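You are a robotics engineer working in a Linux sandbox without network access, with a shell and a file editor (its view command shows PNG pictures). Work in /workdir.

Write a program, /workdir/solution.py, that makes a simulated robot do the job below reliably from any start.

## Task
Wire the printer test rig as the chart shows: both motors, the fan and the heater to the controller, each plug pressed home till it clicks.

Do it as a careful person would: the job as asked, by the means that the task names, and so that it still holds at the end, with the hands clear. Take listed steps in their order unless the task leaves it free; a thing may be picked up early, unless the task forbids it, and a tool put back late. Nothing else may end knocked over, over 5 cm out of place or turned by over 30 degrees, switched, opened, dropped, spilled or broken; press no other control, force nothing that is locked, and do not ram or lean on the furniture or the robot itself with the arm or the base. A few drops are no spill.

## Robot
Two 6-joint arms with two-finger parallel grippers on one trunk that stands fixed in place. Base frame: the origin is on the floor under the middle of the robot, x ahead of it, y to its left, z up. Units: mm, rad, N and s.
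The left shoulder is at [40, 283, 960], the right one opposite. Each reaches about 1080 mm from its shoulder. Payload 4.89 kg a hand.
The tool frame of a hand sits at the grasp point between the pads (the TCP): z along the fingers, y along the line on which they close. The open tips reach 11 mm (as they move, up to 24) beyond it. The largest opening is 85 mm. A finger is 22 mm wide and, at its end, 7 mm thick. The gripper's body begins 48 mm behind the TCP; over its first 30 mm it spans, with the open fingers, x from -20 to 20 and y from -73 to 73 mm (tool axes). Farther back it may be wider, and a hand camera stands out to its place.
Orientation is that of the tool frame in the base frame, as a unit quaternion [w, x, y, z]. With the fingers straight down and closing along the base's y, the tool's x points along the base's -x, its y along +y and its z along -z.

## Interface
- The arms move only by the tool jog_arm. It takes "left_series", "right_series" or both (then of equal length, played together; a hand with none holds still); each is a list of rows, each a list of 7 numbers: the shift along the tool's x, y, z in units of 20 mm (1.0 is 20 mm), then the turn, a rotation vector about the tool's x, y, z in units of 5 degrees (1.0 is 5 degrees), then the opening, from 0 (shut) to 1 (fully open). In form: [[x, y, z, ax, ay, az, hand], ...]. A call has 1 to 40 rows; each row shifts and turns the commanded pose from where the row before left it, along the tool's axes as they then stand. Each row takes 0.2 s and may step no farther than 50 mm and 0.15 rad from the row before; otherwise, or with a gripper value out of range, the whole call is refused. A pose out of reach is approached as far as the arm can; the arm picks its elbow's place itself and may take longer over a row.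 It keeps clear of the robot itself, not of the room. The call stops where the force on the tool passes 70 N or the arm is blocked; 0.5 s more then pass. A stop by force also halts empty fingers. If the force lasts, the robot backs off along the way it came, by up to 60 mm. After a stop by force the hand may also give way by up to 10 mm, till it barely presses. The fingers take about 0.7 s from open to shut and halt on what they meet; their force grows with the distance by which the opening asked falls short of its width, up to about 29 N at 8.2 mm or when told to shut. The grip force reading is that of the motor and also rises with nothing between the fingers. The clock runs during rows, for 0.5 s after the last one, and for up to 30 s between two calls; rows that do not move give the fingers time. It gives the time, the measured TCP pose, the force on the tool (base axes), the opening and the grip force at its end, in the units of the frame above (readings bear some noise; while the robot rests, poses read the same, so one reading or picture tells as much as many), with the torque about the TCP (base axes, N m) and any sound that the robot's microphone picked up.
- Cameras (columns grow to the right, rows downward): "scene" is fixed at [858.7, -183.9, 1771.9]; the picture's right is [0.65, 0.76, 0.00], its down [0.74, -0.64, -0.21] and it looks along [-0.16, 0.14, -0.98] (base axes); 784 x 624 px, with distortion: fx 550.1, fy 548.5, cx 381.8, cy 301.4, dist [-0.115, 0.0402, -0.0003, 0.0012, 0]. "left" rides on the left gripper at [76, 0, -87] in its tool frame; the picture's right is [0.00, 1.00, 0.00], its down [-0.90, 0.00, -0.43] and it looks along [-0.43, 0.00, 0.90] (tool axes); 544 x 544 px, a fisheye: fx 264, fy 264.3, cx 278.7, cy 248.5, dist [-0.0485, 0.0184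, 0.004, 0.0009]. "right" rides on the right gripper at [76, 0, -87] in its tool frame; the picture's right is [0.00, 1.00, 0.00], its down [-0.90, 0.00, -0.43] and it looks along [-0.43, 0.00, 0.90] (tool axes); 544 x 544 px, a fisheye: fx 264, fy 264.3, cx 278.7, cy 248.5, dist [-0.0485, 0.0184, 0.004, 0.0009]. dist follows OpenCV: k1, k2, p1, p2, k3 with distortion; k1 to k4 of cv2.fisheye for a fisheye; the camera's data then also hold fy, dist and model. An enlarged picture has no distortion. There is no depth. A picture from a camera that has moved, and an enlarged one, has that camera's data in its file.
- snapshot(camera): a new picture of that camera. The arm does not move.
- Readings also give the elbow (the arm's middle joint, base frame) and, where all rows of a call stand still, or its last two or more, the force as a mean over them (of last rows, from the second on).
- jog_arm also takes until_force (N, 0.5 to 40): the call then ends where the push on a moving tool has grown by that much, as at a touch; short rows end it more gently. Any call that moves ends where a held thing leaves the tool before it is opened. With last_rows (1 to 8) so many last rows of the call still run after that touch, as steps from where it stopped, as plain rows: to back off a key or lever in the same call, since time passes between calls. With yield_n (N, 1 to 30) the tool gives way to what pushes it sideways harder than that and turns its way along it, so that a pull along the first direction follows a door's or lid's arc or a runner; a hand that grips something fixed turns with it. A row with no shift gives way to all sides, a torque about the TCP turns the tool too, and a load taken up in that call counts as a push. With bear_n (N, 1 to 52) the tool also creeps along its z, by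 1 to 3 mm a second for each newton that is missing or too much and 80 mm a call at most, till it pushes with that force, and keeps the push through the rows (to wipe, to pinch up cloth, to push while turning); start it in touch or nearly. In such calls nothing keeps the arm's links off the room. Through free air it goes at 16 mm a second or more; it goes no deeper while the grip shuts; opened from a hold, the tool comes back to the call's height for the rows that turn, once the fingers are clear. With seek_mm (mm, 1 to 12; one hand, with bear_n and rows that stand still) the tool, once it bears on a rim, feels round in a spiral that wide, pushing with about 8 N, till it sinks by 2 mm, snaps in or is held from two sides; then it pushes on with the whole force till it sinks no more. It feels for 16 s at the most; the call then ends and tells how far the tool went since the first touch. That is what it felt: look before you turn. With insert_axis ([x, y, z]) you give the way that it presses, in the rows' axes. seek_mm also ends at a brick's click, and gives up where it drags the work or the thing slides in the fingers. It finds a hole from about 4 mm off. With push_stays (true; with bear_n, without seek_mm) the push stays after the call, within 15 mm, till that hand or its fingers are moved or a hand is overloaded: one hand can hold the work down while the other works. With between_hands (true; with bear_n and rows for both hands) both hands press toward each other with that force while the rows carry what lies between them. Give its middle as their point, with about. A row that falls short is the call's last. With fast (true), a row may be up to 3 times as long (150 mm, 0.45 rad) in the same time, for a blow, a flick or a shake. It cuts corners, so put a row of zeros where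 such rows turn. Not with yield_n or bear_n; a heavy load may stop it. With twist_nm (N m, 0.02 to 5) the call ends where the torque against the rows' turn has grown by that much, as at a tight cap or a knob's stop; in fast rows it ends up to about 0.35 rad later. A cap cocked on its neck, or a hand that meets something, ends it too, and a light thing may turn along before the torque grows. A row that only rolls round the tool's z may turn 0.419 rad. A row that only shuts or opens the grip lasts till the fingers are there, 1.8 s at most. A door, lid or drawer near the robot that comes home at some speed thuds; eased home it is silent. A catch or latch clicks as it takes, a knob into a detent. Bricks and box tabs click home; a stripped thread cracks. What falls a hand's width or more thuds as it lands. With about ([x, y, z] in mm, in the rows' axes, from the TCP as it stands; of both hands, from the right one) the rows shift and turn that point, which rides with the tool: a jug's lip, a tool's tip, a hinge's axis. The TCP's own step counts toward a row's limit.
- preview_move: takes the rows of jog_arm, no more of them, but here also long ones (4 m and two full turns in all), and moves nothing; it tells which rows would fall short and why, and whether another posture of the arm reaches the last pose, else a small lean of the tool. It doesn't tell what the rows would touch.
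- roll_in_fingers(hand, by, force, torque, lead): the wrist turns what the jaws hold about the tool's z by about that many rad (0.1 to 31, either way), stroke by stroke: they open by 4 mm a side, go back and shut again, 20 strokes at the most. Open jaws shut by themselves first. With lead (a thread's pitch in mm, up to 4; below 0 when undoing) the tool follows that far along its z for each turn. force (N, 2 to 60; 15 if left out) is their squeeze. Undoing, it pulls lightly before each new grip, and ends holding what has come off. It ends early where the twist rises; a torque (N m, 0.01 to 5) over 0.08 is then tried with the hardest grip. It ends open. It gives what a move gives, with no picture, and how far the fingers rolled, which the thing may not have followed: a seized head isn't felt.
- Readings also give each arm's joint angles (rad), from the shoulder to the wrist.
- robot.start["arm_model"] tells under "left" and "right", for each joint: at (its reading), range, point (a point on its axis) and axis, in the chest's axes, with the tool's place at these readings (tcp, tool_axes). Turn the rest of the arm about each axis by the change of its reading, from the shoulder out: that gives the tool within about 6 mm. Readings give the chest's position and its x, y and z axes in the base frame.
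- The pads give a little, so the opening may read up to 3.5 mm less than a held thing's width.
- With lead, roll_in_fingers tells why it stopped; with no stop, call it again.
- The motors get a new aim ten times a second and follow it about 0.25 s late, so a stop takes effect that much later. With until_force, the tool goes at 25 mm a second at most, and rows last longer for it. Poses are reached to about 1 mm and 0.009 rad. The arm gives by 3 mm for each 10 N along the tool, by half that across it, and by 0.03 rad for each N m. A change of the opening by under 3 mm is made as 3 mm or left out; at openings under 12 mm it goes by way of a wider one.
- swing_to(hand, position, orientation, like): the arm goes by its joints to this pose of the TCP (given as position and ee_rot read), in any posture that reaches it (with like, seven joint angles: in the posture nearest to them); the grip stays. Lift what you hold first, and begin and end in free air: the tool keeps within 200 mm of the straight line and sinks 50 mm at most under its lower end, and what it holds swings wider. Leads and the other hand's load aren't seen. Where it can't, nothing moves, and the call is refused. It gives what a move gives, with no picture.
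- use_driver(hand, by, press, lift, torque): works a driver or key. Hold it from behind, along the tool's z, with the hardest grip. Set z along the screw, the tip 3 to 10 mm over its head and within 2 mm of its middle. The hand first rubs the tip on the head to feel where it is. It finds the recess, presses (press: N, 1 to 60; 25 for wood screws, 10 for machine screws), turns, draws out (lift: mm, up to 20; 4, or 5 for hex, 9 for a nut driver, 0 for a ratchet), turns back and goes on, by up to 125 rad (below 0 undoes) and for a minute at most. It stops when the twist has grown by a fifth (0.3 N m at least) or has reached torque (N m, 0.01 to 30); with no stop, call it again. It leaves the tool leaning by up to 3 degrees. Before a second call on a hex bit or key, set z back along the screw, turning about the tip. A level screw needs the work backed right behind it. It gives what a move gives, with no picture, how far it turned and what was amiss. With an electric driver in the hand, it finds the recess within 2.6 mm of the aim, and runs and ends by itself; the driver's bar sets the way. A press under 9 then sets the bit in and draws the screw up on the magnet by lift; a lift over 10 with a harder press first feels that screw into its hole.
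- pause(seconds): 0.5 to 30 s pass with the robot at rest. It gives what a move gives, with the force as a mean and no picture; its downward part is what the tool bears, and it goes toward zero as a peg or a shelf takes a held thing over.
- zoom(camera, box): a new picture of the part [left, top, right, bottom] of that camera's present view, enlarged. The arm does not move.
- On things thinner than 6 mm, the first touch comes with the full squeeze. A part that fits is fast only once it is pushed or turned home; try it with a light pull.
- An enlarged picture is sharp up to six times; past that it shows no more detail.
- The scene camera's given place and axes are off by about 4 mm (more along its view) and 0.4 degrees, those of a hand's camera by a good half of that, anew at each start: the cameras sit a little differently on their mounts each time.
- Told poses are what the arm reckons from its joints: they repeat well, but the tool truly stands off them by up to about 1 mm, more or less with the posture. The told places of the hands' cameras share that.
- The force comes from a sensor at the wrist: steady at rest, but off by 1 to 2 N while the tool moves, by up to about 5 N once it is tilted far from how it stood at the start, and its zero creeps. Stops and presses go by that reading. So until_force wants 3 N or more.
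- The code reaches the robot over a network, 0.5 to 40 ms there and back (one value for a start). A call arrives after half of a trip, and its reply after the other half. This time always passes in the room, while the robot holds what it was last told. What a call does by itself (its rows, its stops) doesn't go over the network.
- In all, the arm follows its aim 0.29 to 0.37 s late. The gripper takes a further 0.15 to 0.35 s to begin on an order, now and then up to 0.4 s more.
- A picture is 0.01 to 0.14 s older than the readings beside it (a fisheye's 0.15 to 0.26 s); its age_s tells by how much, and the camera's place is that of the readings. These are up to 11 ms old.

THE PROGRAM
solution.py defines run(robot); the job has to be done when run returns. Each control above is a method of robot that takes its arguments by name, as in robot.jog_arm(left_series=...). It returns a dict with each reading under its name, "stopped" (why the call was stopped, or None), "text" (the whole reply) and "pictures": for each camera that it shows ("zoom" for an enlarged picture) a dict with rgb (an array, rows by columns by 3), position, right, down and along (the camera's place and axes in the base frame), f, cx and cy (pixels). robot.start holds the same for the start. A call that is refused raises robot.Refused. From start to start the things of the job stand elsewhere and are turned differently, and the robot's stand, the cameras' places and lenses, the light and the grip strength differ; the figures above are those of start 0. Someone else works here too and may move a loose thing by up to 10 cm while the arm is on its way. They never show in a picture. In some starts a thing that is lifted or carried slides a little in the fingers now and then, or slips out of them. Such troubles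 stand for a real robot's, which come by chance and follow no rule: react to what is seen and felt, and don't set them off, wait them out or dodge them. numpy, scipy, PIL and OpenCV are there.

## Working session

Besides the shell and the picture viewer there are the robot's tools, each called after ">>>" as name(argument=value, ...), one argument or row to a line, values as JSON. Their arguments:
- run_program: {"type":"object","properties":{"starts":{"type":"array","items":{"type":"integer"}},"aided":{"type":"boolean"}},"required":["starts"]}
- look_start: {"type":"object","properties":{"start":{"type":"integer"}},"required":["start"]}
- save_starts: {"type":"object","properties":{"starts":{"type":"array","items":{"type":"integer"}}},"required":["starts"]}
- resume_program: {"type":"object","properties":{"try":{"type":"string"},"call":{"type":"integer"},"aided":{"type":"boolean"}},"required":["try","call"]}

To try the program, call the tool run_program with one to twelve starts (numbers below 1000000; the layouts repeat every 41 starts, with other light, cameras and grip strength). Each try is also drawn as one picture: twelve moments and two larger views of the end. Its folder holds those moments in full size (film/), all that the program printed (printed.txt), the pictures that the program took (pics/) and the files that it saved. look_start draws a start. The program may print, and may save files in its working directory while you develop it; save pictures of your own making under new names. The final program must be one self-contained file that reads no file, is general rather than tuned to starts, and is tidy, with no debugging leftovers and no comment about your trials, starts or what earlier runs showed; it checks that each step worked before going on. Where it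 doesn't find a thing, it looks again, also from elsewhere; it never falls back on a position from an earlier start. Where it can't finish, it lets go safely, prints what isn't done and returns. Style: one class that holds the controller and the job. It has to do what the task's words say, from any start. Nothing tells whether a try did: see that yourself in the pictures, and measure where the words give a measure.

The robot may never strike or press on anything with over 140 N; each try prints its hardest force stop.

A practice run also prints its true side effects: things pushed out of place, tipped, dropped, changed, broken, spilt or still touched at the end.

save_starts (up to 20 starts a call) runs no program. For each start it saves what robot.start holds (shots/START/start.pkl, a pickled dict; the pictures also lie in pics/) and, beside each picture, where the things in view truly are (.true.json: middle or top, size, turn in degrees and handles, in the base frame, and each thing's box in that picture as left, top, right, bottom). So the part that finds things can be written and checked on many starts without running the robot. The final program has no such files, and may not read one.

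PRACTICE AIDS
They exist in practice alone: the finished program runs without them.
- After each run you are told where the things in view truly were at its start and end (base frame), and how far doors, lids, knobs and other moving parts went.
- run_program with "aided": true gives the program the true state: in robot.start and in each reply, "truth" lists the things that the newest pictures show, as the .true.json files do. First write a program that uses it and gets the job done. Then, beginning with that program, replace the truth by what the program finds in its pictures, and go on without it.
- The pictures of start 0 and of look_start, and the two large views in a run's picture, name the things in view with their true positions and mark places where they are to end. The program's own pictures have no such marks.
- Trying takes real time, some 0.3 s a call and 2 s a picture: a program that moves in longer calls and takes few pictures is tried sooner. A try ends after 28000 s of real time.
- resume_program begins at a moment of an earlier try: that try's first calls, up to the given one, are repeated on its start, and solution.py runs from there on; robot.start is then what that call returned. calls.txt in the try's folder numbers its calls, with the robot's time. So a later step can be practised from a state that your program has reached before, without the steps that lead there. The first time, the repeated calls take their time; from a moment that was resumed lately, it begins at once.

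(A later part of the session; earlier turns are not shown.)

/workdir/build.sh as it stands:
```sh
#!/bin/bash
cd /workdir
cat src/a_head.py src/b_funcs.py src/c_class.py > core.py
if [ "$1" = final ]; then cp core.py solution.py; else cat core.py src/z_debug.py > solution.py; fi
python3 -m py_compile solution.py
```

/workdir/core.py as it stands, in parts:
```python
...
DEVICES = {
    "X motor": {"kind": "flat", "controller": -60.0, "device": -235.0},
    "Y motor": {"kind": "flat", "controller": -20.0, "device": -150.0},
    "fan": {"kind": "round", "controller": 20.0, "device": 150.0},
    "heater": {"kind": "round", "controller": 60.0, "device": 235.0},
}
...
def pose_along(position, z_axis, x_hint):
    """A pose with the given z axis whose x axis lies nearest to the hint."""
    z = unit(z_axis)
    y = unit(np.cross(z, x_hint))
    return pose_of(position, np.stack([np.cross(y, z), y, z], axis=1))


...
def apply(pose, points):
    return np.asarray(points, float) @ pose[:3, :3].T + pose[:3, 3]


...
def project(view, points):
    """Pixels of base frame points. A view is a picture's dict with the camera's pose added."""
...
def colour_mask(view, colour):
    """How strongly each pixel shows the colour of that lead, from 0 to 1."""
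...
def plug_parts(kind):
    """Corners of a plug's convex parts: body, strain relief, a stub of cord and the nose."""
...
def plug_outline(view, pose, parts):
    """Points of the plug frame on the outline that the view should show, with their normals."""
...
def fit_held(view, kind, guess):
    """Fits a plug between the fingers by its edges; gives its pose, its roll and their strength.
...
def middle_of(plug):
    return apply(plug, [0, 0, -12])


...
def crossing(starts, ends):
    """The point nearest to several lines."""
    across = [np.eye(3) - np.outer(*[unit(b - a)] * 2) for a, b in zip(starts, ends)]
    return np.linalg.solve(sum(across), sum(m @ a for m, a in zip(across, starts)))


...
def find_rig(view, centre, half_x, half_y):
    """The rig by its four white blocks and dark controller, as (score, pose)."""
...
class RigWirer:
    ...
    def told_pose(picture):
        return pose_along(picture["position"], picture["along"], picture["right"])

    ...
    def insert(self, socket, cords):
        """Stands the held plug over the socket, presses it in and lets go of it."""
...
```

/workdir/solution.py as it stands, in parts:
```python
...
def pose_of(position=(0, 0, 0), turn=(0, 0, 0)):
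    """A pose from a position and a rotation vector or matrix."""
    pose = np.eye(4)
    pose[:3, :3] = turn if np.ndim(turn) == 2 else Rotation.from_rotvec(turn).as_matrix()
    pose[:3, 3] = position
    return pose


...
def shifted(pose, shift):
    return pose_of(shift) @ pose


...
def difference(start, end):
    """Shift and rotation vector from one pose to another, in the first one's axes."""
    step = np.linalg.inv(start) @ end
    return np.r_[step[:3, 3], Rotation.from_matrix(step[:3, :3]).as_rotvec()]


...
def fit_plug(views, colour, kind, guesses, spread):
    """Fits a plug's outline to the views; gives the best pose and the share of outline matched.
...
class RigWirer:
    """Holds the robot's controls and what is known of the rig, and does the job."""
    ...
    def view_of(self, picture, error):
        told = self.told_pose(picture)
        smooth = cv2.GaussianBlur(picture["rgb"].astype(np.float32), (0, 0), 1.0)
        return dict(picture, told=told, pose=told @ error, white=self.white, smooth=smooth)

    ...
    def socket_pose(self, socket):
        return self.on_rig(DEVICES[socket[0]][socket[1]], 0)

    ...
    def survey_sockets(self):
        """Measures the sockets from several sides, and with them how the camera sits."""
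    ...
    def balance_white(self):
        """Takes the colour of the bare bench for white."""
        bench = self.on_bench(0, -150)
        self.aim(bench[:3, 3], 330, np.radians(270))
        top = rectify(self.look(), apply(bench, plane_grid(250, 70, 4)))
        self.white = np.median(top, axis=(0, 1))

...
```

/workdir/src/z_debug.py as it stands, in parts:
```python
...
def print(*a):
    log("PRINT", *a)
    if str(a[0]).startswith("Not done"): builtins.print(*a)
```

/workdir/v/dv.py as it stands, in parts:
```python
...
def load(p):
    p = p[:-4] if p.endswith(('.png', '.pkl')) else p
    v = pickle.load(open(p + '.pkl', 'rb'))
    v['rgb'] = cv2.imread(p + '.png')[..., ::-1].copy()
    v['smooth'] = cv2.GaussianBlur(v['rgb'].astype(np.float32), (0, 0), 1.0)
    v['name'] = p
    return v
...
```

View /workdir/runs/049_start40/film.png

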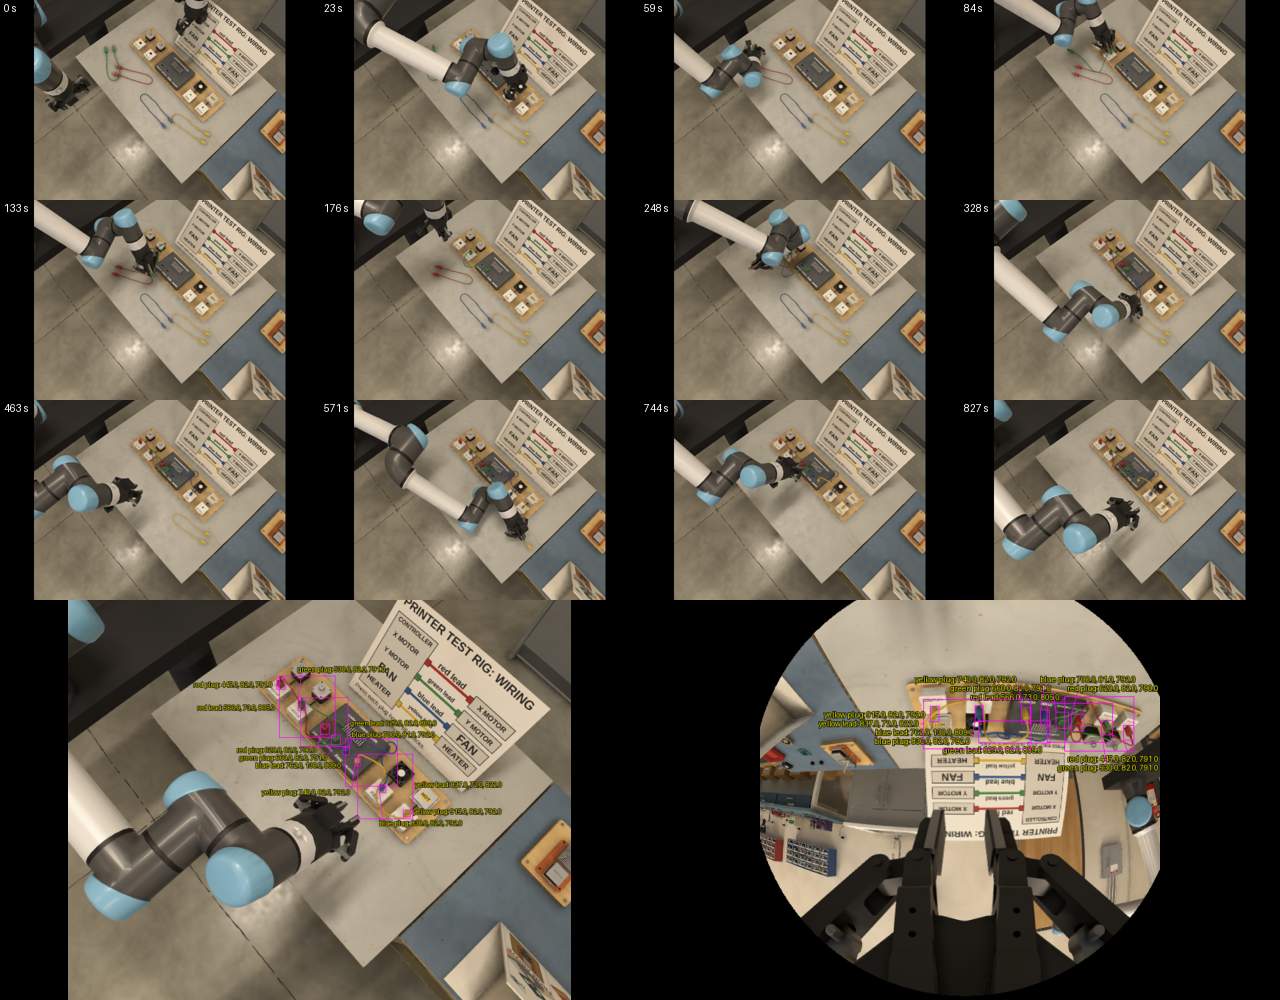

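View /workdir/runs/049_start36/film.png

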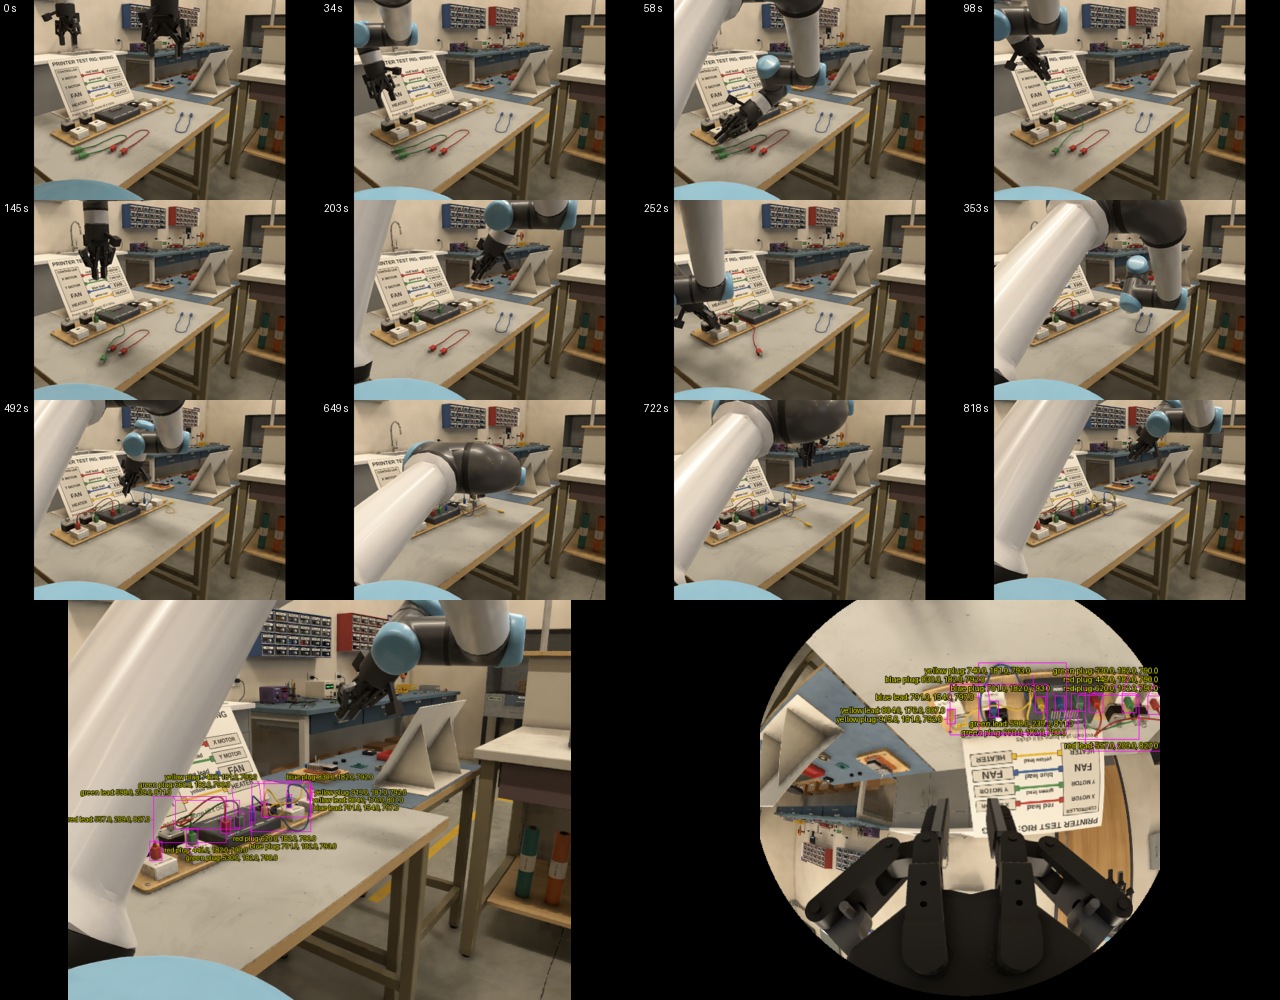

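```bash
cd /workdir && ls runs/049_start40/pics | grep png | tr '\n' ' '; cat v/mont.py | head -30
```

```text
000_left.png 000_right.png 000_scene.png 002_scene.png 005_zoom.png 009_zoom.png 013_zoom.png 017_zoom.png 020_zoom.png 024_zoom.png 028_zoom.png 031_right.png 035_zoom.png 038_zoom.png 042_right.png 046_zoom.png 050_zoom.png 057_zoom.png 063_zoom.png 064_zoom.png 084_zoom.png 088_zoom.png 091_right.png 095_zoom.png 098_zoom.png 105_zoom.png 111_zoom.png 112_zoom.png 132_zoom.png 135_zoom.png 139_right.png 142_zoom.png 145_zoom.png 152_zoom.png 158_zoom.png 159_zoom.png 177_zoom.png 180_zoom.png 184_right.png 187_zoom.png 190_zoom.png 197_zoom.png 202_zoom.png 203_zoom.png 221_zoom.png 224_zoom.png 227_right.png 231_zoom.png 234_zoom.png 237_zoom.png 243_zoom.png 249_zoom.png 250_zoom.png 266_zoom.png 269_zoom.png 272_right.png 276_zoom.png 279_zoom.png 282_zoom.png 285_zoom.png 301_zoom.png 304_right.png 307_zoom.png 310_zoom.png 316_zoom.png 322_zoom.png 323_zoom.png 339_zoom.png 342_zoom.png 345_right.png 348_zoom.png 353_zoom.png 359_zoom.png 364_zoom.png 365_zoom.png 382_zoom.png 385_zoom.png 389_right.png 392_zoom.png 395_zoom.png 398_zoom.png 401_zoom.png 416_zoom.png 420_right.png 423_zoom.png 426_zoom.png 432_zoom.png 437_zoom.png 438_zoom.png 454_zoom.png 457_zoom.png 460_zoom.png 463_zoom.png 467_zoom.png 470_zoom.png 473_zoom.png 476_zoom.png 479_zoom.png 482_zoom.png 485_zoom.png 506_zoom.png 511_zoom.png 515_zoom.png 521_zoom.png 526_zoom.png 527_zoom.png 544_zoom.png 547_zoom.png 550_zoom.png 553_zoom.png 556_zoom.png 559_zoom.png 562_zoom.png 565_zoom.png 568_zoom.png 571_zoom.png 574_zoom.png import sys
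from PIL import Image, ImageDraw
out=sys.argv[1]; cols=int(sys.argv[2]); size=int(sys.argv[3]); fs=sys.argv[4:]
ims=[Image.open(f).convert('RGB') for f in fs]
rows=(len(ims)+cols-1)//cols
h=max(int(size*i.height/i.width) for i in ims)
M=Image.new('RGB',(cols*size,rows*h))
for k,(f,i) in enumerate(zip(fs,ims)):
    i=i.resize((size,int(size*i.height/i.width)),Image.LANCZOS); ImageDraw.Draw(i).text((3,3),f.split('/')[-1],fill=(255,0,255))
    M.paste(i,((k%cols)*size,(k//cols)*h))
M.save(out)
```

```bash
cd /workdir && P=runs/049_start40/pics && python3 v/mont.py v/s40_green.png 4 330 $P/111_zoom.png $P/132_zoom.png $P/177_zoom.png $P/463_zoom.png $P/482_zoom.png $P/485_zoom.png $P/506_zoom.png $P/511_zoom.png $P/515_zoom.png $P/526_zoom.png $P/544_zoom.png $P/553_zoom.png
```

```text
(no output)
```

View /workdir/v/s40_green.png

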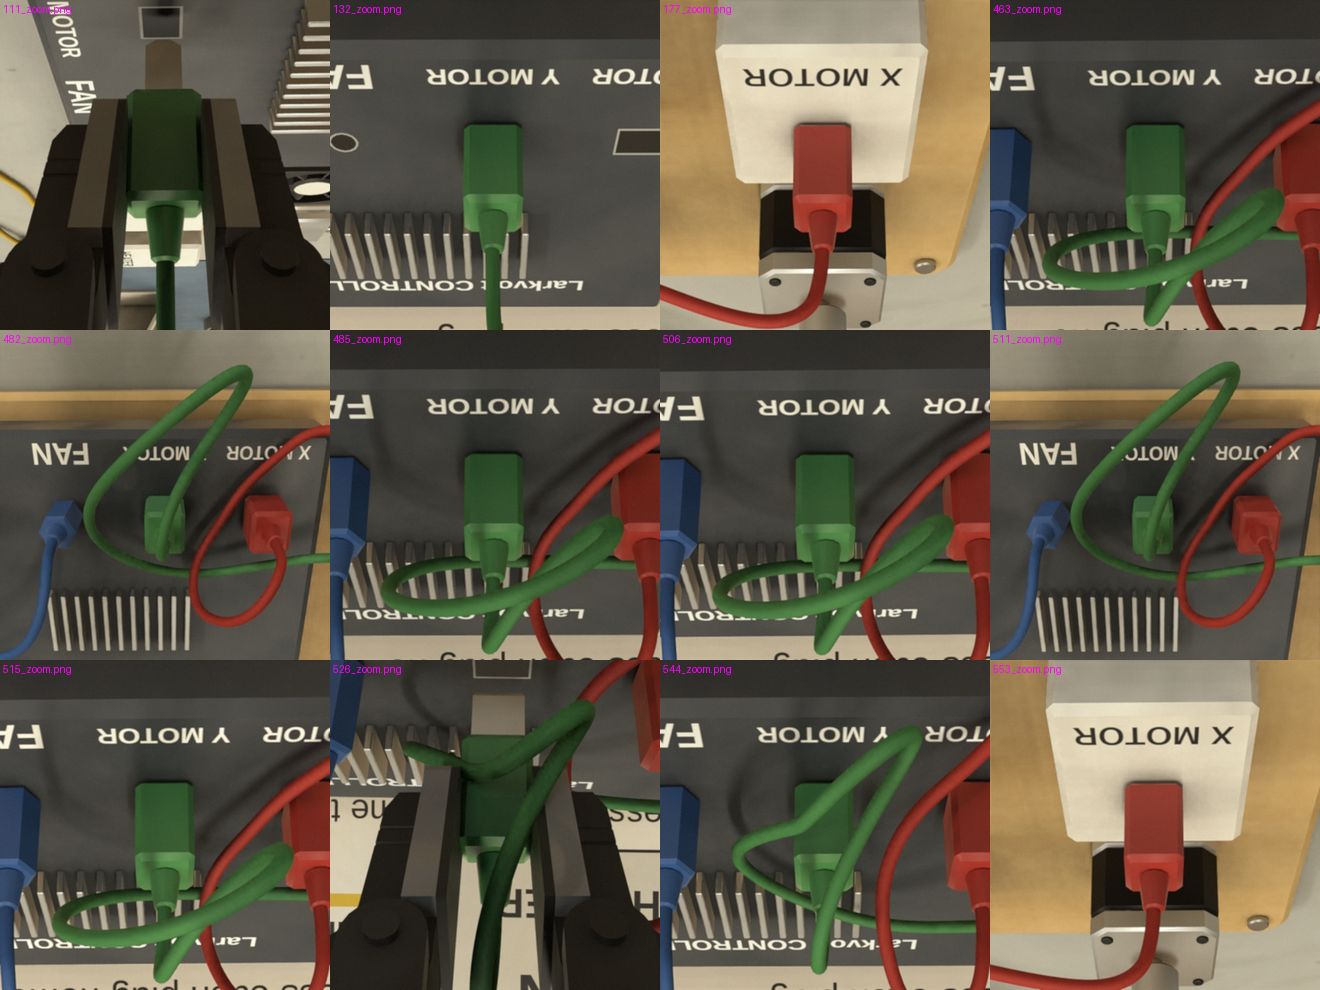

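```bash
cd /workdir && cat v/ins.py | head -60; echo ------; cat v/harness.py | head -80; cat runs/049_start40/pics/463_zoom.json
```

```text
import sys,re
# one line per attempt
for d in sys.argv[1:]:
    print('==',d)
    L=open(d+'/log.txt').read().split('\n'); cur=None; out=[]; ctx=''; hs=[]; pic=''
    for l in L:
        if l.startswith('> connect'):
            if cur: print(cur,' '.join(out))
            cur=re.sub(r'[\[\]]| motor|troller|ice','',l[10:]); out=[]
        m=re.search(r'pic v(\d+)',l)
        if m: pic=m.group(1)
        m=re.match(r'< cords_on (\d+)',l)
        for k in ('sweep','relocate','lay_down','press_from_behind','pull_out'):
            if l.startswith('> '+k): out.append(k.upper()+'#'+l.split('#')[-1])
        if l.startswith('< way_in') and '],[' in l: out.append('SWEEP@'+pic)
        if l.startswith('> measure'): out.append('m')
        if l.startswith('< twist_in'): out.append('tw'+l[11])
        if 'until_force\': 4} stopped' in l and ctx=='let_go': out.append('HOOK')
        if l.startswith('> '): ctx=l.split()[1]
        if l.startswith('> take'): out.append('take')
        m=re.match(r'< fit_held .*,([-\d.]+),([-\d.]+)\]',l)
        if m: out.append(f"h{pic}:{m.group(2)[1:]}"+('x' if float(m.group(1))>1.5 else ''))
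        m=re.match(r'< press (\w+)',l)
        if m: out.append('in' if m.group(1)=='True' else 'RIM')
        m=re.match(r'< standing_height (\S+)',l)
        if m: out.append('sh'+m.group(1)[:4])
        m=re.search(r'heard: (\w+)',l)
        if m: out.append(m.group(1).upper() if m.group(1)!='snap' else '*')
        if l.startswith('! connect'): out.append('!'+l[18:100])
        if l.startswith('real'): out.append(l)
    print(cur,' '.join(out))
------
# usage: harness.py view.pkl opening < body   -> appends a resume harness to the debug solution
import sys, pickle, subprocess, textwrap
v=pickle.load(open(sys.argv[1],'rb'))
blob=pickle.dumps({k:v[k] for k in ('told','pose','white','rig','seated')})
subprocess.run(['/workdir/build.sh'])
open('/workdir/solution.py','a').write(f'''
BLOB={blob!r}
def run(robot):
    robot = Spy(robot)
    v = pickle.loads(BLOB)
    w = RigWirer.__new__(RigWirer)
    w.robot, w.setbacks, w.sounds, w.opening, w.steady = robot, (Setback, robot.Refused), [], {sys.argv[2]}, False
    w.call("pause", seconds=0.5)
    w.foot, w.other_foot = np.array([60., -420., 960.]), np.array([60., 420., 960.])
    w.lens = robot.snapshot(camera="right")["pictures"]["right"]
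    w.mount = np.linalg.inv(w.tool()) @ w.told_pose(w.lens)
    w.mount_error, w.white, w.rig = np.linalg.inv(v["told"]) @ v["pose"], v["white"], v["rig"]
    w.colours = dict(zip(DEVICES, ("red", "green", "blue", "yellow")))
    w.seated, w.pressed = {{s: 1.5 for s in v["seated"]}}, set()
    w.blocked, w.used_spots, w.used_trails, w.overview, w.awkward, w.kind, w.gripped, w.held, w.crosswise = [], [], [], None, False, None, None, None, False
'''+textwrap.indent(sys.stdin.read(),'    '))
{"position": [658.5, -103.3, 928.8], "right": [-1.0, 0.0026, 0.0005], "down": [0.0014, 0.3339, 0.9426], "along": [0.0023, 0.9426, -0.3339], "f": 1334.5, "cx": 272.8, "cy": 683.5, "age_s": 0.204}
```

```bash
cd /workdir && cat > v/replay.py <<'EOF'
import sys, json, glob, importlib.util, numpy as np
from PIL import Image
spec=importlib.util.spec_from_file_location('S', sys.argv[1] if __name__=='__main__' and len(sys.argv)>1 and sys.argv[1].endswith('.py') else '/workdir/solution.py'); S=importlib.util.module_from_spec(spec); spec.loader.exec_module(S)
def pic(f):
    d=json.load(open(f[:-4]+'.json')); d['rgb']=np.array(Image.open(f).convert('RGB')); return d
def setup(run, rig_xy):
    fs=sorted(glob.glob(run+'/pics/*.png'), key=lambda f:int(f.split('/')[-1].split('_')[0]))
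    fs=[f for f in fs if not f.split('/')[-1].startswith('000') and 'scene' not in f]
    w=S.RigWirer.__new__(S.RigWirer); w.white=np.ones(3); w.mount_error=np.eye(4); w.rig=S.pose_of((*rig_xy,780))
    it=iter(fs); w.aim=lambda *a,**k:None
    w.look=lambda *a,**k: w.view_of(pic(next(it)), w.mount_error)
    ok=w.survey_sockets()
    f=next(it); p=pic(f); lens=json.load(open(run+'/pics/000_right.json')); p={**lens,**p}
    w.look=lambda *a,**k: w.view_of(p, w.mount_error); w.balance_white()
    w.colours=dict(zip(S.DEVICES,('red','green','blue','yellow')))
    return w, ok, fs
if __name__=='__main__':
    run='runs/049_start40'; w,ok,fs=setup(run,(680,82)); print(ok,w.rig[:3,3].round(1),w.white)
    sock=('Y motor','controller')
    home=w.socket_pose(sock)@S.pose_of(turn=(np.pi,0,0))
    for n in (132,463,485,506,515,544,556):
        v=w.view_of(pic(f'{run}/pics/{n}_zoom.png'),w.mount_error)
        for g in (0,6):
            pose,m=S.fit_plug([v],'green','flat',[S.shifted(home,g*S.UP)],(0.7,0.7,5,0.04,0.04,0.2))
            print(n,g,round(pose[2,3]-home[2,3],2),round(m,2),S.difference(home,pose).round(2))
EOF
python3 v/replay.py
```

```text
True [679.4  82.2 780.6] [164. 156. 136.]
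132 0 0.26 1.0 [-0.46  0.34 -0.26  0.    0.    0.01]
132 6 0.18 0.97 [-0.22  0.26 -0.18 -0.    0.01  0.04]
463 0 1.77 0.84 [-0.41  0.04 -1.77  0.01  0.    0.01]
463 6 1.85 0.84 [-0.42  0.09 -1.85  0.01  0.    0.01]
485 0 2.35 0.83 [-0.52  0.07 -2.35  0.01  0.    0.  ]
485 6 2.43 0.83 [-0.53  0.13 -2.43  0.01  0.    0.  ]
506 0 3.2 0.79 [-0.47  0.02 -3.2   0.    0.01  0.  ]
506 6 3.27 0.79 [-0.45  0.08 -3.27  0.01  0.01  0.01]
515 0 3.18 0.76 [-0.34 -0.03 -3.18  0.    0.01  0.  ]
515 6 3.25 0.76 [-0.35  0.03 -3.25  0.    0.01  0.  ]
544 0 0.34 0.69 [-0.28  0.3  -0.34  0.01  0.   -0.01]
544 6 4.99 0.5 [ 0.01  0.04 -4.99  0.    0.    0.04]
556 0 -0.01 0.68 [-0.21  0.33  0.01  0.01  0.   -0.01]
556 6 4.73 0.46 [-0.22 -0.07 -4.73 -0.    0.01 -0.02]
```

```bash
cd /workdir && cat > v/collect.py <<'EOF'
import sys, glob, pickle, json, numpy as np
sys.path.insert(0,'v'); from replay import *
out=[]
for run in sorted(glob.glob('runs/048_*')+glob.glob('runs/049_*')):
    w=S.RigWirer.__new__(S.RigWirer); w.white=np.ones(3)
    p={**json.load(open(run+'/pics/000_scene.json')),**pic(glob.glob(run+'/pics/00[1-9]_scene.png')[0])}
    sc,pose=S.find_rig(w.view_of(p,np.eye(4)),np.array([680,70,780.]),250,280)
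    try: w,ok,fs=setup(run,pose[:2,3])
    except Exception as e: print(run,'fail',e); continue
    n=0
    for f in fs[9:]:
        if 'zoom' not in f: continue
        d=json.load(open(f[:-4]+'.json'))
        for s in S.SOCKETS:
            home=w.socket_pose(s)@S.pose_of(turn=(np.pi,0,0)); m=S.middle_of(home)
            v=dict(d,pose=w.told_pose(d)@w.mount_error)
            dist=np.linalg.norm(m-v['pose'][:3,3]); px=S.project(v,m)
            if abs(dist-230)<8 and np.linalg.norm(px-272)<40 and d['f']>1100:
                out.append(dict(f=f,s=s,home=home,err=w.mount_error,white=w.white,colour=w.colours[s[0]],kind=S.DEVICES[s[0]]['kind'])); n+=1
    print(run,round(sc,2),ok,w.rig[:3,3].round(1),n)
pickle.dump(out,open('v/standing.pkl','wb'))
EOF
python3 v/collect.py
cat > v/stand_eval.py <<'EOF'
import sys, pickle, numpy as np
sys.path.insert(0,'v'); from replay import *
R=[]
for c in pickle.load(open('v/standing.pkl','rb')):
    w=S.RigWirer.__new__(S.RigWirer); w.white=c['white']; v=w.view_of(pic(c['f']),c['err']); home=c['home']
    pose,m=S.fit_plug([v],c['colour'],c['kind'],[home,S.shifted(home,6*S.UP)],(0.7,0.7,5,0.04,0.04,0.2))
    h=pose[2,3]-home[2,3]; R.append((h,m))
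    if abs(h)>0.9 or m<0.7: print(c['f'],c['s'],round(h,2),round(m,2))
R=np.array(R); print(len(R),np.percentile(R[:,0],[0,1,5,50,95,99,100]).round(2))
pickle.dump(R,open('v/standing_old.pkl','wb'))
EOF
time python3 v/stand_eval.py
```

```text
runs/048_start20 0.84 True [679.8  31.3 779.9] 26
runs/048_start21 0.88 True [630.2  81.8 780.4] 17
runs/048_start22 0.89 True [629.7  81.5 780.2] 16
runs/048_start23 0.9 True [630.1  81.4 780.5] 16
runs/048_start24 0.8 True [729.8  31.9 780.7] 16
runs/048_start25 0.86 True [679.8 131.7 780.4] 17
runs/048_start26 0.84 True [630.   31.1 779.8] 16
runs/048_start27 0.85 True [629.1  81.7 780.7] 16
runs/048_start28 0.92 True [630.1  81.7 780. ] 16
runs/048_start29 0.8 True [629.9  81.7 780.6] 16
runs/048_start30 0.95 True [630.   31.7 780.8] 16
runs/048_start31 0.87 True [630.1  81.6 780.7] 16
runs/049_start32 0.98 True [629.2  81.3 780.4] 17
runs/049_start33 0.91 True [630.2  81.8 781. ] 16
runs/049_start34 0.81 True [629.8  81.7 780. ] 17
runs/049_start35 0.91 True [630.3  81.4 780.3] 16
runs/049_start36 0.93 True [680.4 181.8 781.4] 17
runs/049_start37 0.9 True [630.   82.  780.5] 16
runs/049_start38 0.95 True [679.2 132.2 779.4] 18
runs/049_start39 0.99 True [680.2  82.1 780.8] 16
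runs/049_start40 0.84 True [679.3  82.2 780.5] 15
runs/048_start20/pics/340_zoom.png ('fan', 'controller') 1.19 1.0
runs/048_start20/pics/543_zoom.png ('fan', 'controller') 1.19 1.0
runs/048_start20/pics/546_zoom.png ('fan', 'device') 0.9 0.84
runs/048_start20/pics/552_zoom.png ('heater', 'device') 2.98 0.92
runs/048_start20/pics/558_zoom.png ('heater', 'device') 2.81 0.92
runs/048_start20/pics/596_zoom.png ('fan', 'controller') 0.94 1.0
runs/048_start21/pics/308_zoom.png ('fan', 'controller') 0.91 1.0
runs/048_start21/pics/350_zoom.png ('heater', 'device') 0.96 0.91
runs/048_start21/pics/407_zoom.png ('heater', 'controller') 0.97 1.0
runs/048_start21/pics/422_zoom.png ('fan', 'controller') 0.96 0.98
runs/048_start21/pics/431_zoom.png ('heater', 'controller') 1.05 1.0
runs/048_start25/pics/470_zoom.png ('Y motor', 'device') -0.14 0.64
runs/048_start26/pics/339_zoom.png ('fan', 'controller') 1.09 1.0
runs/048_start26/pics/443_zoom.png ('heater', 'controller') 0.91 1.0
runs/048_start30/pics/419_zoom.png ('heater', 'controller') 0.92 0.94
runs/049_start32/pics/416_zoom.png ('fan', 'controller') 0.95 1.0
runs/049_start34/pics/410_zoom.png ('fan', 'device') 0.28 0.63
runs/049_start37/pics/262_zoom.png ('fan', 'device') 1.13 1.0
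runs/049_start37/pics/350_zoom.png ('heater', 'device') 1.09 0.92
runs/049_start37/pics/452_zoom.png ('heater', 'controller') 1.01 1.0
runs/049_start37/pics/468_zoom.png ('fan', 'controller') 0.95 1.0
runs/049_start37/pics/474_zoom.png ('heater', 'controller') 0.96 1.0
runs/049_start38/pics/351_zoom.png ('heater', 'device') 0.41 0.68
runs/049_start38/pics/451_zoom.png ('heater', 'device') 0.16 0.65
runs/049_start40/pics/463_zoom.png ('Y motor', 'controller') 1.8 0.84
runs/049_start40/pics/485_zoom.png ('Y motor', 'controller') 2.33 0.83
runs/049_start40/pics/506_zoom.png ('Y motor', 'controller') 3.32 0.79
runs/049_start40/pics/515_zoom.png ('Y motor', 'controller') 3.2 0.76
runs/049_start40/pics/544_zoom.png ('Y motor', 'controller') 0.36 0.69
runs/049_start40/pics/556_zoom.png ('Y motor', 'controller') 0.01 0.68
352 [-0.8  -0.43 -0.26  0.3   0.95  2.56  3.32]
real	0m49.266s
user	0m47.528s
sys	0m1.415s
```

```bash
cd /workdir && python3 - <<'EOF'
import pickle,subprocess
C=pickle.load(open('v/standing.pkl','rb')); R=pickle.load(open('v/standing_old.pkl','rb'))
fs=[]
for c,r in zip(C,R):
    if 'start20' in c['f'] and c['s']==('heater','device'): print(c['f'],r.round(2)); fs.append(c['f'])
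subprocess.run(['python3','v/mont.py','v/s20_heater.png',str(len(fs)),'300',*fs])
EOF
grep -n "standing_height\|def standing" src/c_class.py; ls runs | wc -l; ls runs/045_start* -d | head -3; ls runs/045_start215 | head
```

```text
runs/048_start20/pics/385_zoom.png [0.56 0.88]
runs/048_start20/pics/552_zoom.png [2.98 0.92]
runs/048_start20/pics/558_zoom.png [2.81 0.92]
runs/048_start20/pics/581_zoom.png [0.51 0.94]
runs/048_start20/pics/606_zoom.png [0.76 0.94]
395:    def standing_height(self, socket):
842:        height = self.standing_height(socket) if np.sum(abs(own).max(1) < 11) > 40 else None
852:        height = self.standing_height(socket)
862:        height = self.standing_height(socket)
162
runs/045_start138
runs/045_start139
runs/045_start140
calls.txt
d
film
film.png
log.txt
pics
printed.txt
solution.py
```

View /workdir/v/s20_heater.png

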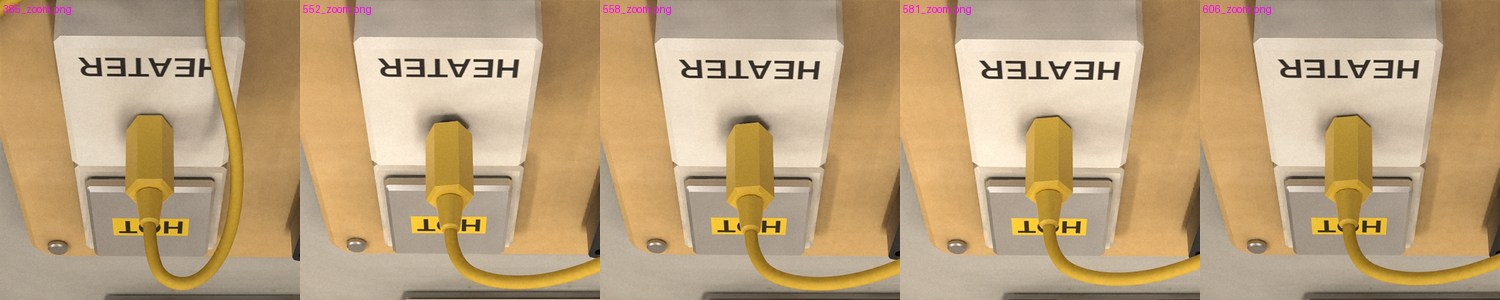

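```bash
cd /workdir && cat > v/stand_edges.py <<'EOF'
import sys, pickle, time, numpy as np
sys.path.insert(0,'v'); from replay import *
C=pickle.load(open('v/standing.pkl','rb')); R=pickle.load(open('v/standing_old.pkl','rb'))
part=int(sys.argv[1]); out={}
for i,(c,r) in enumerate(zip(C,R)):
    if i%2!=part: continue
    w=S.RigWirer.__new__(S.RigWirer); w.white=c['white']; v=w.view_of(pic(c['f']),c['err']); home=c['home']
    cam=v['pose'][:3,3]
    guess=S.pose_along(home[:3,3],-S.UP,cam-home[:3,3])
    t=time.process_time(); pose,roll,st=S.fit_held(v,c['kind'],guess); t=time.process_time()-t
    p=S.crossing([cam,home[:3,3]],[S.middle_of(pose),S.middle_of(home)])
    h=p[2]-S.middle_of(home)[2]
    out[i]=(h,st,t)
    if abs(h-r[0])>0.6 or st<0.4: print(c['f'],c['s'],r.round(2),round(h,2),round(st,2),flush=True)
pickle.dump(out,open(f'v/standing_edge{part}.pkl','wb'))
EOF
(OMP_NUM_THREADS=1 python3 v/stand_edges.py 0 > v/e0.txt & OMP_NUM_THREADS=1 python3 v/stand_edges.py 1 > v/e1.txt; wait); sort v/e0.txt v/e1.txt | head -60
python3 - <<'EOF'
import pickle,numpy as np
E={**pickle.load(open('/workdir/v/standing_edge0.pkl','rb')),**pickle.load(open('/workdir/v/standing_edge1.pkl','rb'))}
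R=pickle.load(open('/workdir/v/standing_old.pkl','rb')); C=pickle.load(open('/workdir/v/standing.pkl','rb'))
E=np.array([E[i] for i in range(len(R))])
for k in ('flat','round'):
    m=np.array([c['kind']==k for c in C])
    print(k,'diff',np.percentile((E[:,0]-R[:,0])[m],[0,2,10,50,90,98,100]).round(2),'strength',np.percentile(E[m,1],[0,5,50]).round(2),'time',E[m,2].mean().round(2))
for i,c in enumerate(C):
    if R[i,0]>1.5: print(c['f'],R[i].round(2),E[i].round(2))
EOF
```

```text
runs/048_start20/pics/084_zoom.png ('Y motor', 'device') [0.23 1.  ] -0.99 0.54
runs/048_start20/pics/135_zoom.png ('Y motor', 'controller') [0.29 1.  ] -1.15 0.53
runs/048_start20/pics/180_zoom.png ('X motor', 'device') [0.55 1.  ] -0.88 0.55
runs/048_start20/pics/267_zoom.png ('fan', 'device') [0.74 1.  ] -0.44 0.44
runs/048_start20/pics/340_zoom.png ('fan', 'controller') [1.19 1.  ] 0.32 0.48
runs/048_start20/pics/385_zoom.png ('heater', 'device') [0.56 0.88] -0.59 0.43
runs/048_start20/pics/527_zoom.png ('heater', 'controller') [0.87 0.91] -0.05 0.52
runs/048_start20/pics/530_zoom.png ('X motor', 'controller') [0.36 1.  ] -0.97 0.55
runs/048_start20/pics/533_zoom.png ('X motor', 'device') [0.52 1.  ] -0.8 0.55
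runs/048_start20/pics/537_zoom.png ('Y motor', 'controller') [0.48 1.  ] -0.9 0.53
runs/048_start20/pics/540_zoom.png ('Y motor', 'device') [0.06 1.  ] -1.21 0.53
runs/048_start20/pics/543_zoom.png ('fan', 'controller') [1.19 1.  ] 0.27 0.47
runs/048_start20/pics/546_zoom.png ('fan', 'device') [0.9  0.84] -0.33 0.44
runs/048_start20/pics/549_zoom.png ('heater', 'controller') [0.72 0.89] -0.29 0.52
runs/048_start20/pics/584_zoom.png ('X motor', 'controller') [0.18 1.  ] -1.19 0.55
runs/048_start20/pics/587_zoom.png ('X motor', 'device') [0.56 1.  ] -0.76 0.55
runs/048_start20/pics/590_zoom.png ('Y motor', 'controller') [0.62 1.  ] -0.86 0.54
runs/048_start20/pics/593_zoom.png ('Y motor', 'device') [0.27 1.  ] -0.99 0.54
runs/048_start20/pics/596_zoom.png ('fan', 'controller') [0.94 1.  ] 0.14 0.47
runs/048_start20/pics/600_zoom.png ('fan', 'device') [0.68 0.85] -0.45 0.44
runs/048_start20/pics/603_zoom.png ('heater', 'controller') [0.87 0.91] -0.06 0.51
runs/048_start20/pics/606_zoom.png ('heater', 'device') [0.76 0.94] 0.1 0.42
runs/048_start21/pics/085_zoom.png ('Y motor', 'device') [0.3  0.87] -0.31 0.39
runs/048_start21/pics/132_zoom.png ('Y motor', 'controller') [0.39 0.87] -1.1 0.45
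runs/048_start21/pics/177_zoom.png ('X motor', 'device') [0.41 0.99] -1.19 0.51
runs/048_start21/pics/221_zoom.png ('X motor', 'controller') [0.08 0.89] -1.02 0.49
runs/048_start21/pics/266_zoom.png ('fan', 'device') [0.62 1.  ] -0.67 0.37
runs/048_start21/pics/308_zoom.png ('fan', 'controller') [0.91 1.  ] -0.08 0.42
runs/048_start21/pics/350_zoom.png ('heater', 'device') [0.96 0.91] 0.04 0.36
runs/048_start21/pics/407_zoom.png ('heater', 'controller') [0.97 1.  ] 0.14 0.42
runs/048_start21/pics/413_zoom.png ('X motor', 'device') [0.5  0.99] -1.0 0.51
runs/048_start21/pics/416_zoom.png ('Y motor', 'controller') [0.41 0.79] -0.3 0.48
runs/048_start21/pics/419_zoom.png ('Y motor', 'device') [0.36 0.86] -0.81 0.44
runs/048_start21/pics/422_zoom.png ('fan', 'controller') [0.96 0.98] 0.07 0.43
runs/048_start21/pics/425_zoom.png ('fan', 'device') [0.7  0.75] -0.51 0.37
runs/048_start21/pics/428_zoom.png ('fan', 'device') [0.03 0.83] -0.78 0.43
runs/048_start21/pics/431_zoom.png ('heater', 'controller') [1.05 1.  ] 0.24 0.43
runs/048_start21/pics/435_zoom.png ('heater', 'device') [0.65 0.91] 0.01 0.38
runs/048_start22/pics/087_zoom.png ('Y motor', 'device') [0.1 0.9] -0.5 0.39
runs/048_start22/pics/214_zoom.png ('X motor', 'device') [0.31 1.  ] -1.16 0.47
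runs/048_start22/pics/257_zoom.png ('X motor', 'controller') [0.16 0.87] -0.6 0.51
runs/048_start22/pics/300_zoom.png ('fan', 'device') [0.26 1.  ] -0.67 0.4
runs/048_start22/pics/342_zoom.png ('fan', 'controller') [0.32 0.85] -0.74 0.44
runs/048_start22/pics/385_zoom.png ('heater', 'device') [0.49 0.92] -0.25 0.44
runs/048_start22/pics/426_zoom.png ('heater', 'controller') [0.79 1.  ] -0.29 0.46
runs/048_start22/pics/438_zoom.png ('Y motor', 'device') [0.14 1.  ] -1.23 0.45
runs/048_start22/pics/441_zoom.png ('fan', 'controller') [0.38 0.83] -0.75 0.45
runs/048_start22/pics/444_zoom.png ('fan', 'device') [0.33 0.98] -0.89 0.39
runs/048_start22/pics/447_zoom.png ('heater', 'controller') [0.7 1. ] -0.31 0.47
runs/048_start22/pics/450_zoom.png ('heater', 'device') [0.58 0.91] -0.15 0.44
runs/048_start23/pics/084_zoom.png ('Y motor', 'device') [0.07 0.94] -1.17 0.44
runs/048_start23/pics/178_zoom.png ('X motor', 'device') [-0.12  0.99] -1.47 0.45
runs/048_start23/pics/222_zoom.png ('X motor', 'controller') [-0.29  0.94] -0.91 0.49
runs/048_start23/pics/267_zoom.png ('fan', 'device') [0.36 1.  ] -0.74 0.37
runs/048_start23/pics/309_zoom.png ('fan', 'controller') [0.59 1.  ] -0.46 0.48
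runs/048_start23/pics/351_zoom.png ('heater', 'device') [0.21 0.91] -0.63 0.38
runs/048_start23/pics/393_zoom.png ('heater', 'controller') [0.36 1.  ] -0.49 0.46
runs/048_start23/pics/406_zoom.png ('Y motor', 'device') [-0.14  0.96] -0.76 0.45
runs/048_start23/pics/409_zoom.png ('fan', 'controller') [0.64 1.  ] -0.23 0.48
runs/048_start23/pics/412_zoom.png ('fan', 'device') [0.39 0.85] -0.75 0.37
flat diff [-3.71 -2.11 -1.49 -1.2  -0.37 -0.17  0.83] strength [0.29 0.42 0.51] time 1.63
round diff [-2.34 -1.33 -1.18 -0.93 -0.64 -0.45  0.27] strength [0.35 0.37 0.44] time 2.77
runs/048_start20/pics/552_zoom.png [2.98 0.92] [2.55 0.44 2.75]
runs/048_start20/pics/558_zoom.png [2.81 0.92] [2.32 0.45 2.74]
runs/049_start40/pics/463_zoom.png [1.8  0.84] [-0.73  0.5   1.67]
runs/049_start40/pics/485_zoom.png [2.33 0.83] [-0.94  0.49  1.68]
runs/049_start40/pics/506_zoom.png [3.32 0.79] [-0.39  0.5   1.59]
runs/049_start40/pics/515_zoom.png [3.2  0.76] [-0.36  0.5   1.79]
```

```bash
cd /workdir && cat > v/stand_scan.py <<'EOF'
import sys, pickle, time, numpy as np
sys.path.insert(0,'v'); from replay import *
C=pickle.load(open('v/standing.pkl','rb')); R=pickle.load(open('v/standing_old.pkl','rb'))
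for i,(c,r) in enumerate(zip(C,R)):
    if not (r[0]>1.5 or r[1]<0.7): continue
    w=S.RigWirer.__new__(S.RigWirer); w.white=c['white']; v=w.view_of(pic(c['f']),c['err']); home=c['home']
    row=[]
    for z in (-0.5,0.3,1,2,3,4,6):
        pose,m=S.fit_plug([v],c['colour'],c['kind'],[S.shifted(home,z*S.UP)],(0.7,0.7,0.05,0.04,0.04,0.2))
        row.append(f'{pose[2,3]-home[2,3]:.1f}:{m:.2f}')
    print(c['f'][5:],r.round(2),' '.join(row))
import cv2
ims=[]
for n in ('132','506'):
    c=[c for c in C if f'start40/pics/{n}' in c['f']][0]
    w=S.RigWirer.__new__(S.RigWirer); w.white=c['white']; v=w.view_of(pic(c['f']),c['err']); home=c['home']
    pose,m=S.fit_plug([v],c['colour'],c['kind'],[home],(0.7,0.7,5,0.04,0.04,0.2))
    im=v['rgb'].copy(); mask=np.sign(S.colour_mask(v,'green'))
    im[mask>0]=(im[mask>0]*0.6+np.array([100,100,100])).clip(0,255).astype(np.uint8)
    pts,_=S.plug_outline(v,pose,S.plug_parts('flat'))
    for p in S.project(v,S.apply(pose,pts)): cv2.circle(im,tuple(int(x) for x in p),1,(255,0,255),-1)
    ims.append(im)
Image.fromarray(np.hstack(ims)).save('v/s40_fit.png')
EOF
python3 v/stand_scan.py
```

```text
048_start20/pics/552_zoom.png [2.98 0.92] -0.5:0.58 0.3:0.60 1.0:0.74 2.0:0.91 3.0:0.92 4.0:0.92 6.0:0.57
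048_start20/pics/558_zoom.png [2.81 0.92] -0.5:0.58 0.3:0.64 1.0:0.80 2.0:0.89 3.0:0.92 4.0:0.92 6.0:0.55
048_start25/pics/470_zoom.png [-0.14  0.64] -0.5:0.66 0.3:0.66 1.0:0.66 2.0:0.47 3.0:0.41 4.0:0.37 6.0:0.29
049_start34/pics/410_zoom.png [0.28 0.63] -0.5:0.62 0.3:0.62 1.0:0.62 2.0:0.62 3.0:0.47 4.0:0.35 6.0:0.25
049_start38/pics/351_zoom.png [0.41 0.68] -0.5:0.68 0.3:0.67 1.0:0.68 2.0:0.69 3.0:0.52 4.0:0.53 6.0:0.44
049_start38/pics/451_zoom.png [0.16 0.65] -0.5:0.65 0.3:0.65 1.0:0.62 2.0:0.54 3.0:0.40 4.0:0.40 6.0:0.36
049_start40/pics/463_zoom.png [1.8  0.84] -0.5:0.89 0.3:0.84 1.0:0.81 2.0:0.84 3.0:0.77 4.0:0.66 6.0:0.54
049_start40/pics/485_zoom.png [2.33 0.83] -0.5:0.86 0.3:0.87 1.0:0.84 2.0:0.83 3.0:0.83 4.0:0.73 6.0:0.58
049_start40/pics/506_zoom.png [3.32 0.79] -0.5:0.83 0.3:0.86 1.0:0.84 2.0:0.81 3.0:0.79 4.0:0.79 6.0:0.61
049_start40/pics/515_zoom.png [3.2  0.76] -0.5:0.86 0.3:0.86 1.0:0.86 2.0:0.81 3.0:0.76 4.0:0.76 6.0:0.57
049_start40/pics/544_zoom.png [0.36 0.69] -0.5:0.68 0.3:0.69 1.0:0.70 2.0:0.56 3.0:0.51 4.0:0.50 6.0:0.45
049_start40/pics/556_zoom.png [0.01 0.68] -0.5:0.66 0.3:0.68 1.0:0.61 2.0:0.56 3.0:0.52 4.0:0.50 6.0:0.42Traceback (most recent call last):
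  File "/workdir/v/stand_scan.py", line 15, in <module>
    c=[c for c in C if f'start40/pics/{n}' in c['f']][0]
      ~~~~~~~~~~~~~~~~~~~~~~~~~~~~~~~~~~~~~~~~~~~~~~~^^^
IndexError: list index out of range
```

View /workdir/v/s40_fit.png

```text
The path /workdir/v/s40_fit.png does not exist. Please provide a valid path.
```

```bash
cd /workdir && ls runs/045_start215/d | head -5; grep -n -B6 "^< standing_height" runs/045_start215/log.txt | head -30 | cut -c1-220; echo; grep -h "^< standing_height" runs/0[34]*/log.txt | awk '{v=$3; if (v=="None") n++; else if (v+0>1.5) h++; else o++} END {print "none",n,"high",h,"ok",o}'; for d in runs/0[34]*; do [ -d $d/d ] && echo -n "$(basename $d):$(ls $d/d | wc -l) "; done | cut -c1-1500
```

```text
v001_locate_rig.pkl
v001_locate_rig.png
v001_locate_rig.truth
v002_locate_rig.pkl
v002_locate_rig.png
88-    65 t89.0 P[487.6 181.2 847.3]z[ 58   0 -82]x[-82   1 -58] F [ 0.4 -0.6 -0.2] w 26.0 0.1 
89-    66 t95.0 P[487.8 179.9 977.8]z[ 58   0 -82]x[-82   1 -58] F [-0.2 -0.8 -0.8] w 26.0 0.0 {'until_force': 4}
90-> standing_height [Y motor,device] #66
91-    67 t98.9 P[530.3 112.7 921.7]z[ -1  71 -70]x[  0 -70 -71] F [0.1 1.8 2.3] w 26.0 0.1 
92-    pic v018_standing_height
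93-< fit_plug [P[529.7 181.2 781.3]z[   0    0 -100]x[100  -1   0],1.00]
94:< standing_height 0.53
--
152-    105 t147.0 P[615.8 181.5 846.6]z[ 59   0 -81]x[-81   0 -59] F [ 0.7 -1.2 -0.4] w 26.0 0.1 
153-    106 t159.6 P[616.   11.2 975.6]z[ 59   0 -81]x[-81   0 -59] F [ 0.  -1.  -0.3] w 26.0 0.1 {'until_force': 4}
154-> standing_height [Y motor,controller] #106
155-    107 t163.1 P[659.4 112.6 921.7]z[  0  71 -71]x[  0 -71 -71] F [1.1 0.9 2.2] w 26.0 0.0 
156-    pic v026_standing_height
157-< fit_plug [P[659.8 181.3 781. ]z[   0    0 -100]x[100  -1   0],1.00]
158:< standing_height 0.24
--
216-    145 t209.6 P[402.3 181.  845.9]z[ 57   0 -82]x[-82  -1 -57] F [ 0.3 -1.7 -1. ] w 26.0 0.0 
217-    146 t215.6 P[403.  181.6 975.9]z[ 57   0 -82]x[-82  -1 -57] F [ 0.  -1.3 -0.7] w 26.0 0.0 {'until_force': 4}
218-> standing_height [X motor,device] #146
219-    147 t219.5 P[444.7 112.  921.2]z[  1  71 -70]x[  0 -70 -71] F [0.3 1.5 2.4] w 26.0 0.0 
220-    pic v034_standing_height
221-< fit_plug [P[444.9 181.3 781. ]z[   0    0 -100]x[100   1   0],0.99]
222:< standing_height 0.21
--
281-    186 t267.6 P[581.1 181.4 848.1]z[ 49   0 -87]x[-87   1 -49] F [ 1.2 -0.7 -0.5] w 26.0 0.1 
282-    187 t280.1 P[581.2  10.9 979.7]z[ 49   0 -87]x[-87   1 -49] F [ 0.5 -1.  -1.1] w 26.0 0.0 {'until_force': 4}
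283-> standing_height [X motor,controller] #187
284-    188 t283.6 P[619.5 112.6 921.9]z[  0  70 -71]x[  0 -71 -70] F [0.4 1.1 1.9] w 26.0 0.1 
285-    pic v042_standing_height
286-< fit_plug [P[619.9 181.2 781.1]z[   0    0 -100]x[100   2   0],1.00]

none  high 32 ok 1063
030_start43:435 030_start44:219 030_start46:198 030_start47:327 030_start51:219 030_start56:216 030_start60:216 030_start82:234 030_start83:198 030_start86:216 030_start88:246 030_start99:231 031_start47:231 031_start82:258 032_start82:12 033_start82:96 034_start82:84 035_start82:75 036_start84:336 037_start84:78 038_start84:246 038_start85:264 038_start87:246 038_start89:330 038_start90:588 038_start91:246 038_start92:288 038_start93:246 038_start94:264 038_start95:246 038_start96:246 038_start97:255 039_start100:300 039_start101:282 039_start123:285 039_start124:255 039_start125:246 039_start126:264 039_start129:270 039_start130:351 039_start89:300 039_start90:273 039_start92:414 039_start98:246 040_start133:486 041_start127:288 042_start127:153 042_start128:132 042_start131:126 043_start127:264 043_start128:246 043_start130:297 043_start131:246 043_start132:246 043_start133:285 043_start134:249 043_start135:246 043_start136:246 043_start137:321 043_start171:300 043_start174:459 044_start174:60 045_start138:264 045_start139:246 045_start140:246 045_start141:279 045_start142:273 045_start164:264 045_start165:246 045_start166:246 045_start167:267 045_start170:333 045_start212:285 045_start215:423 046_start215:66 047_start215:132 
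```

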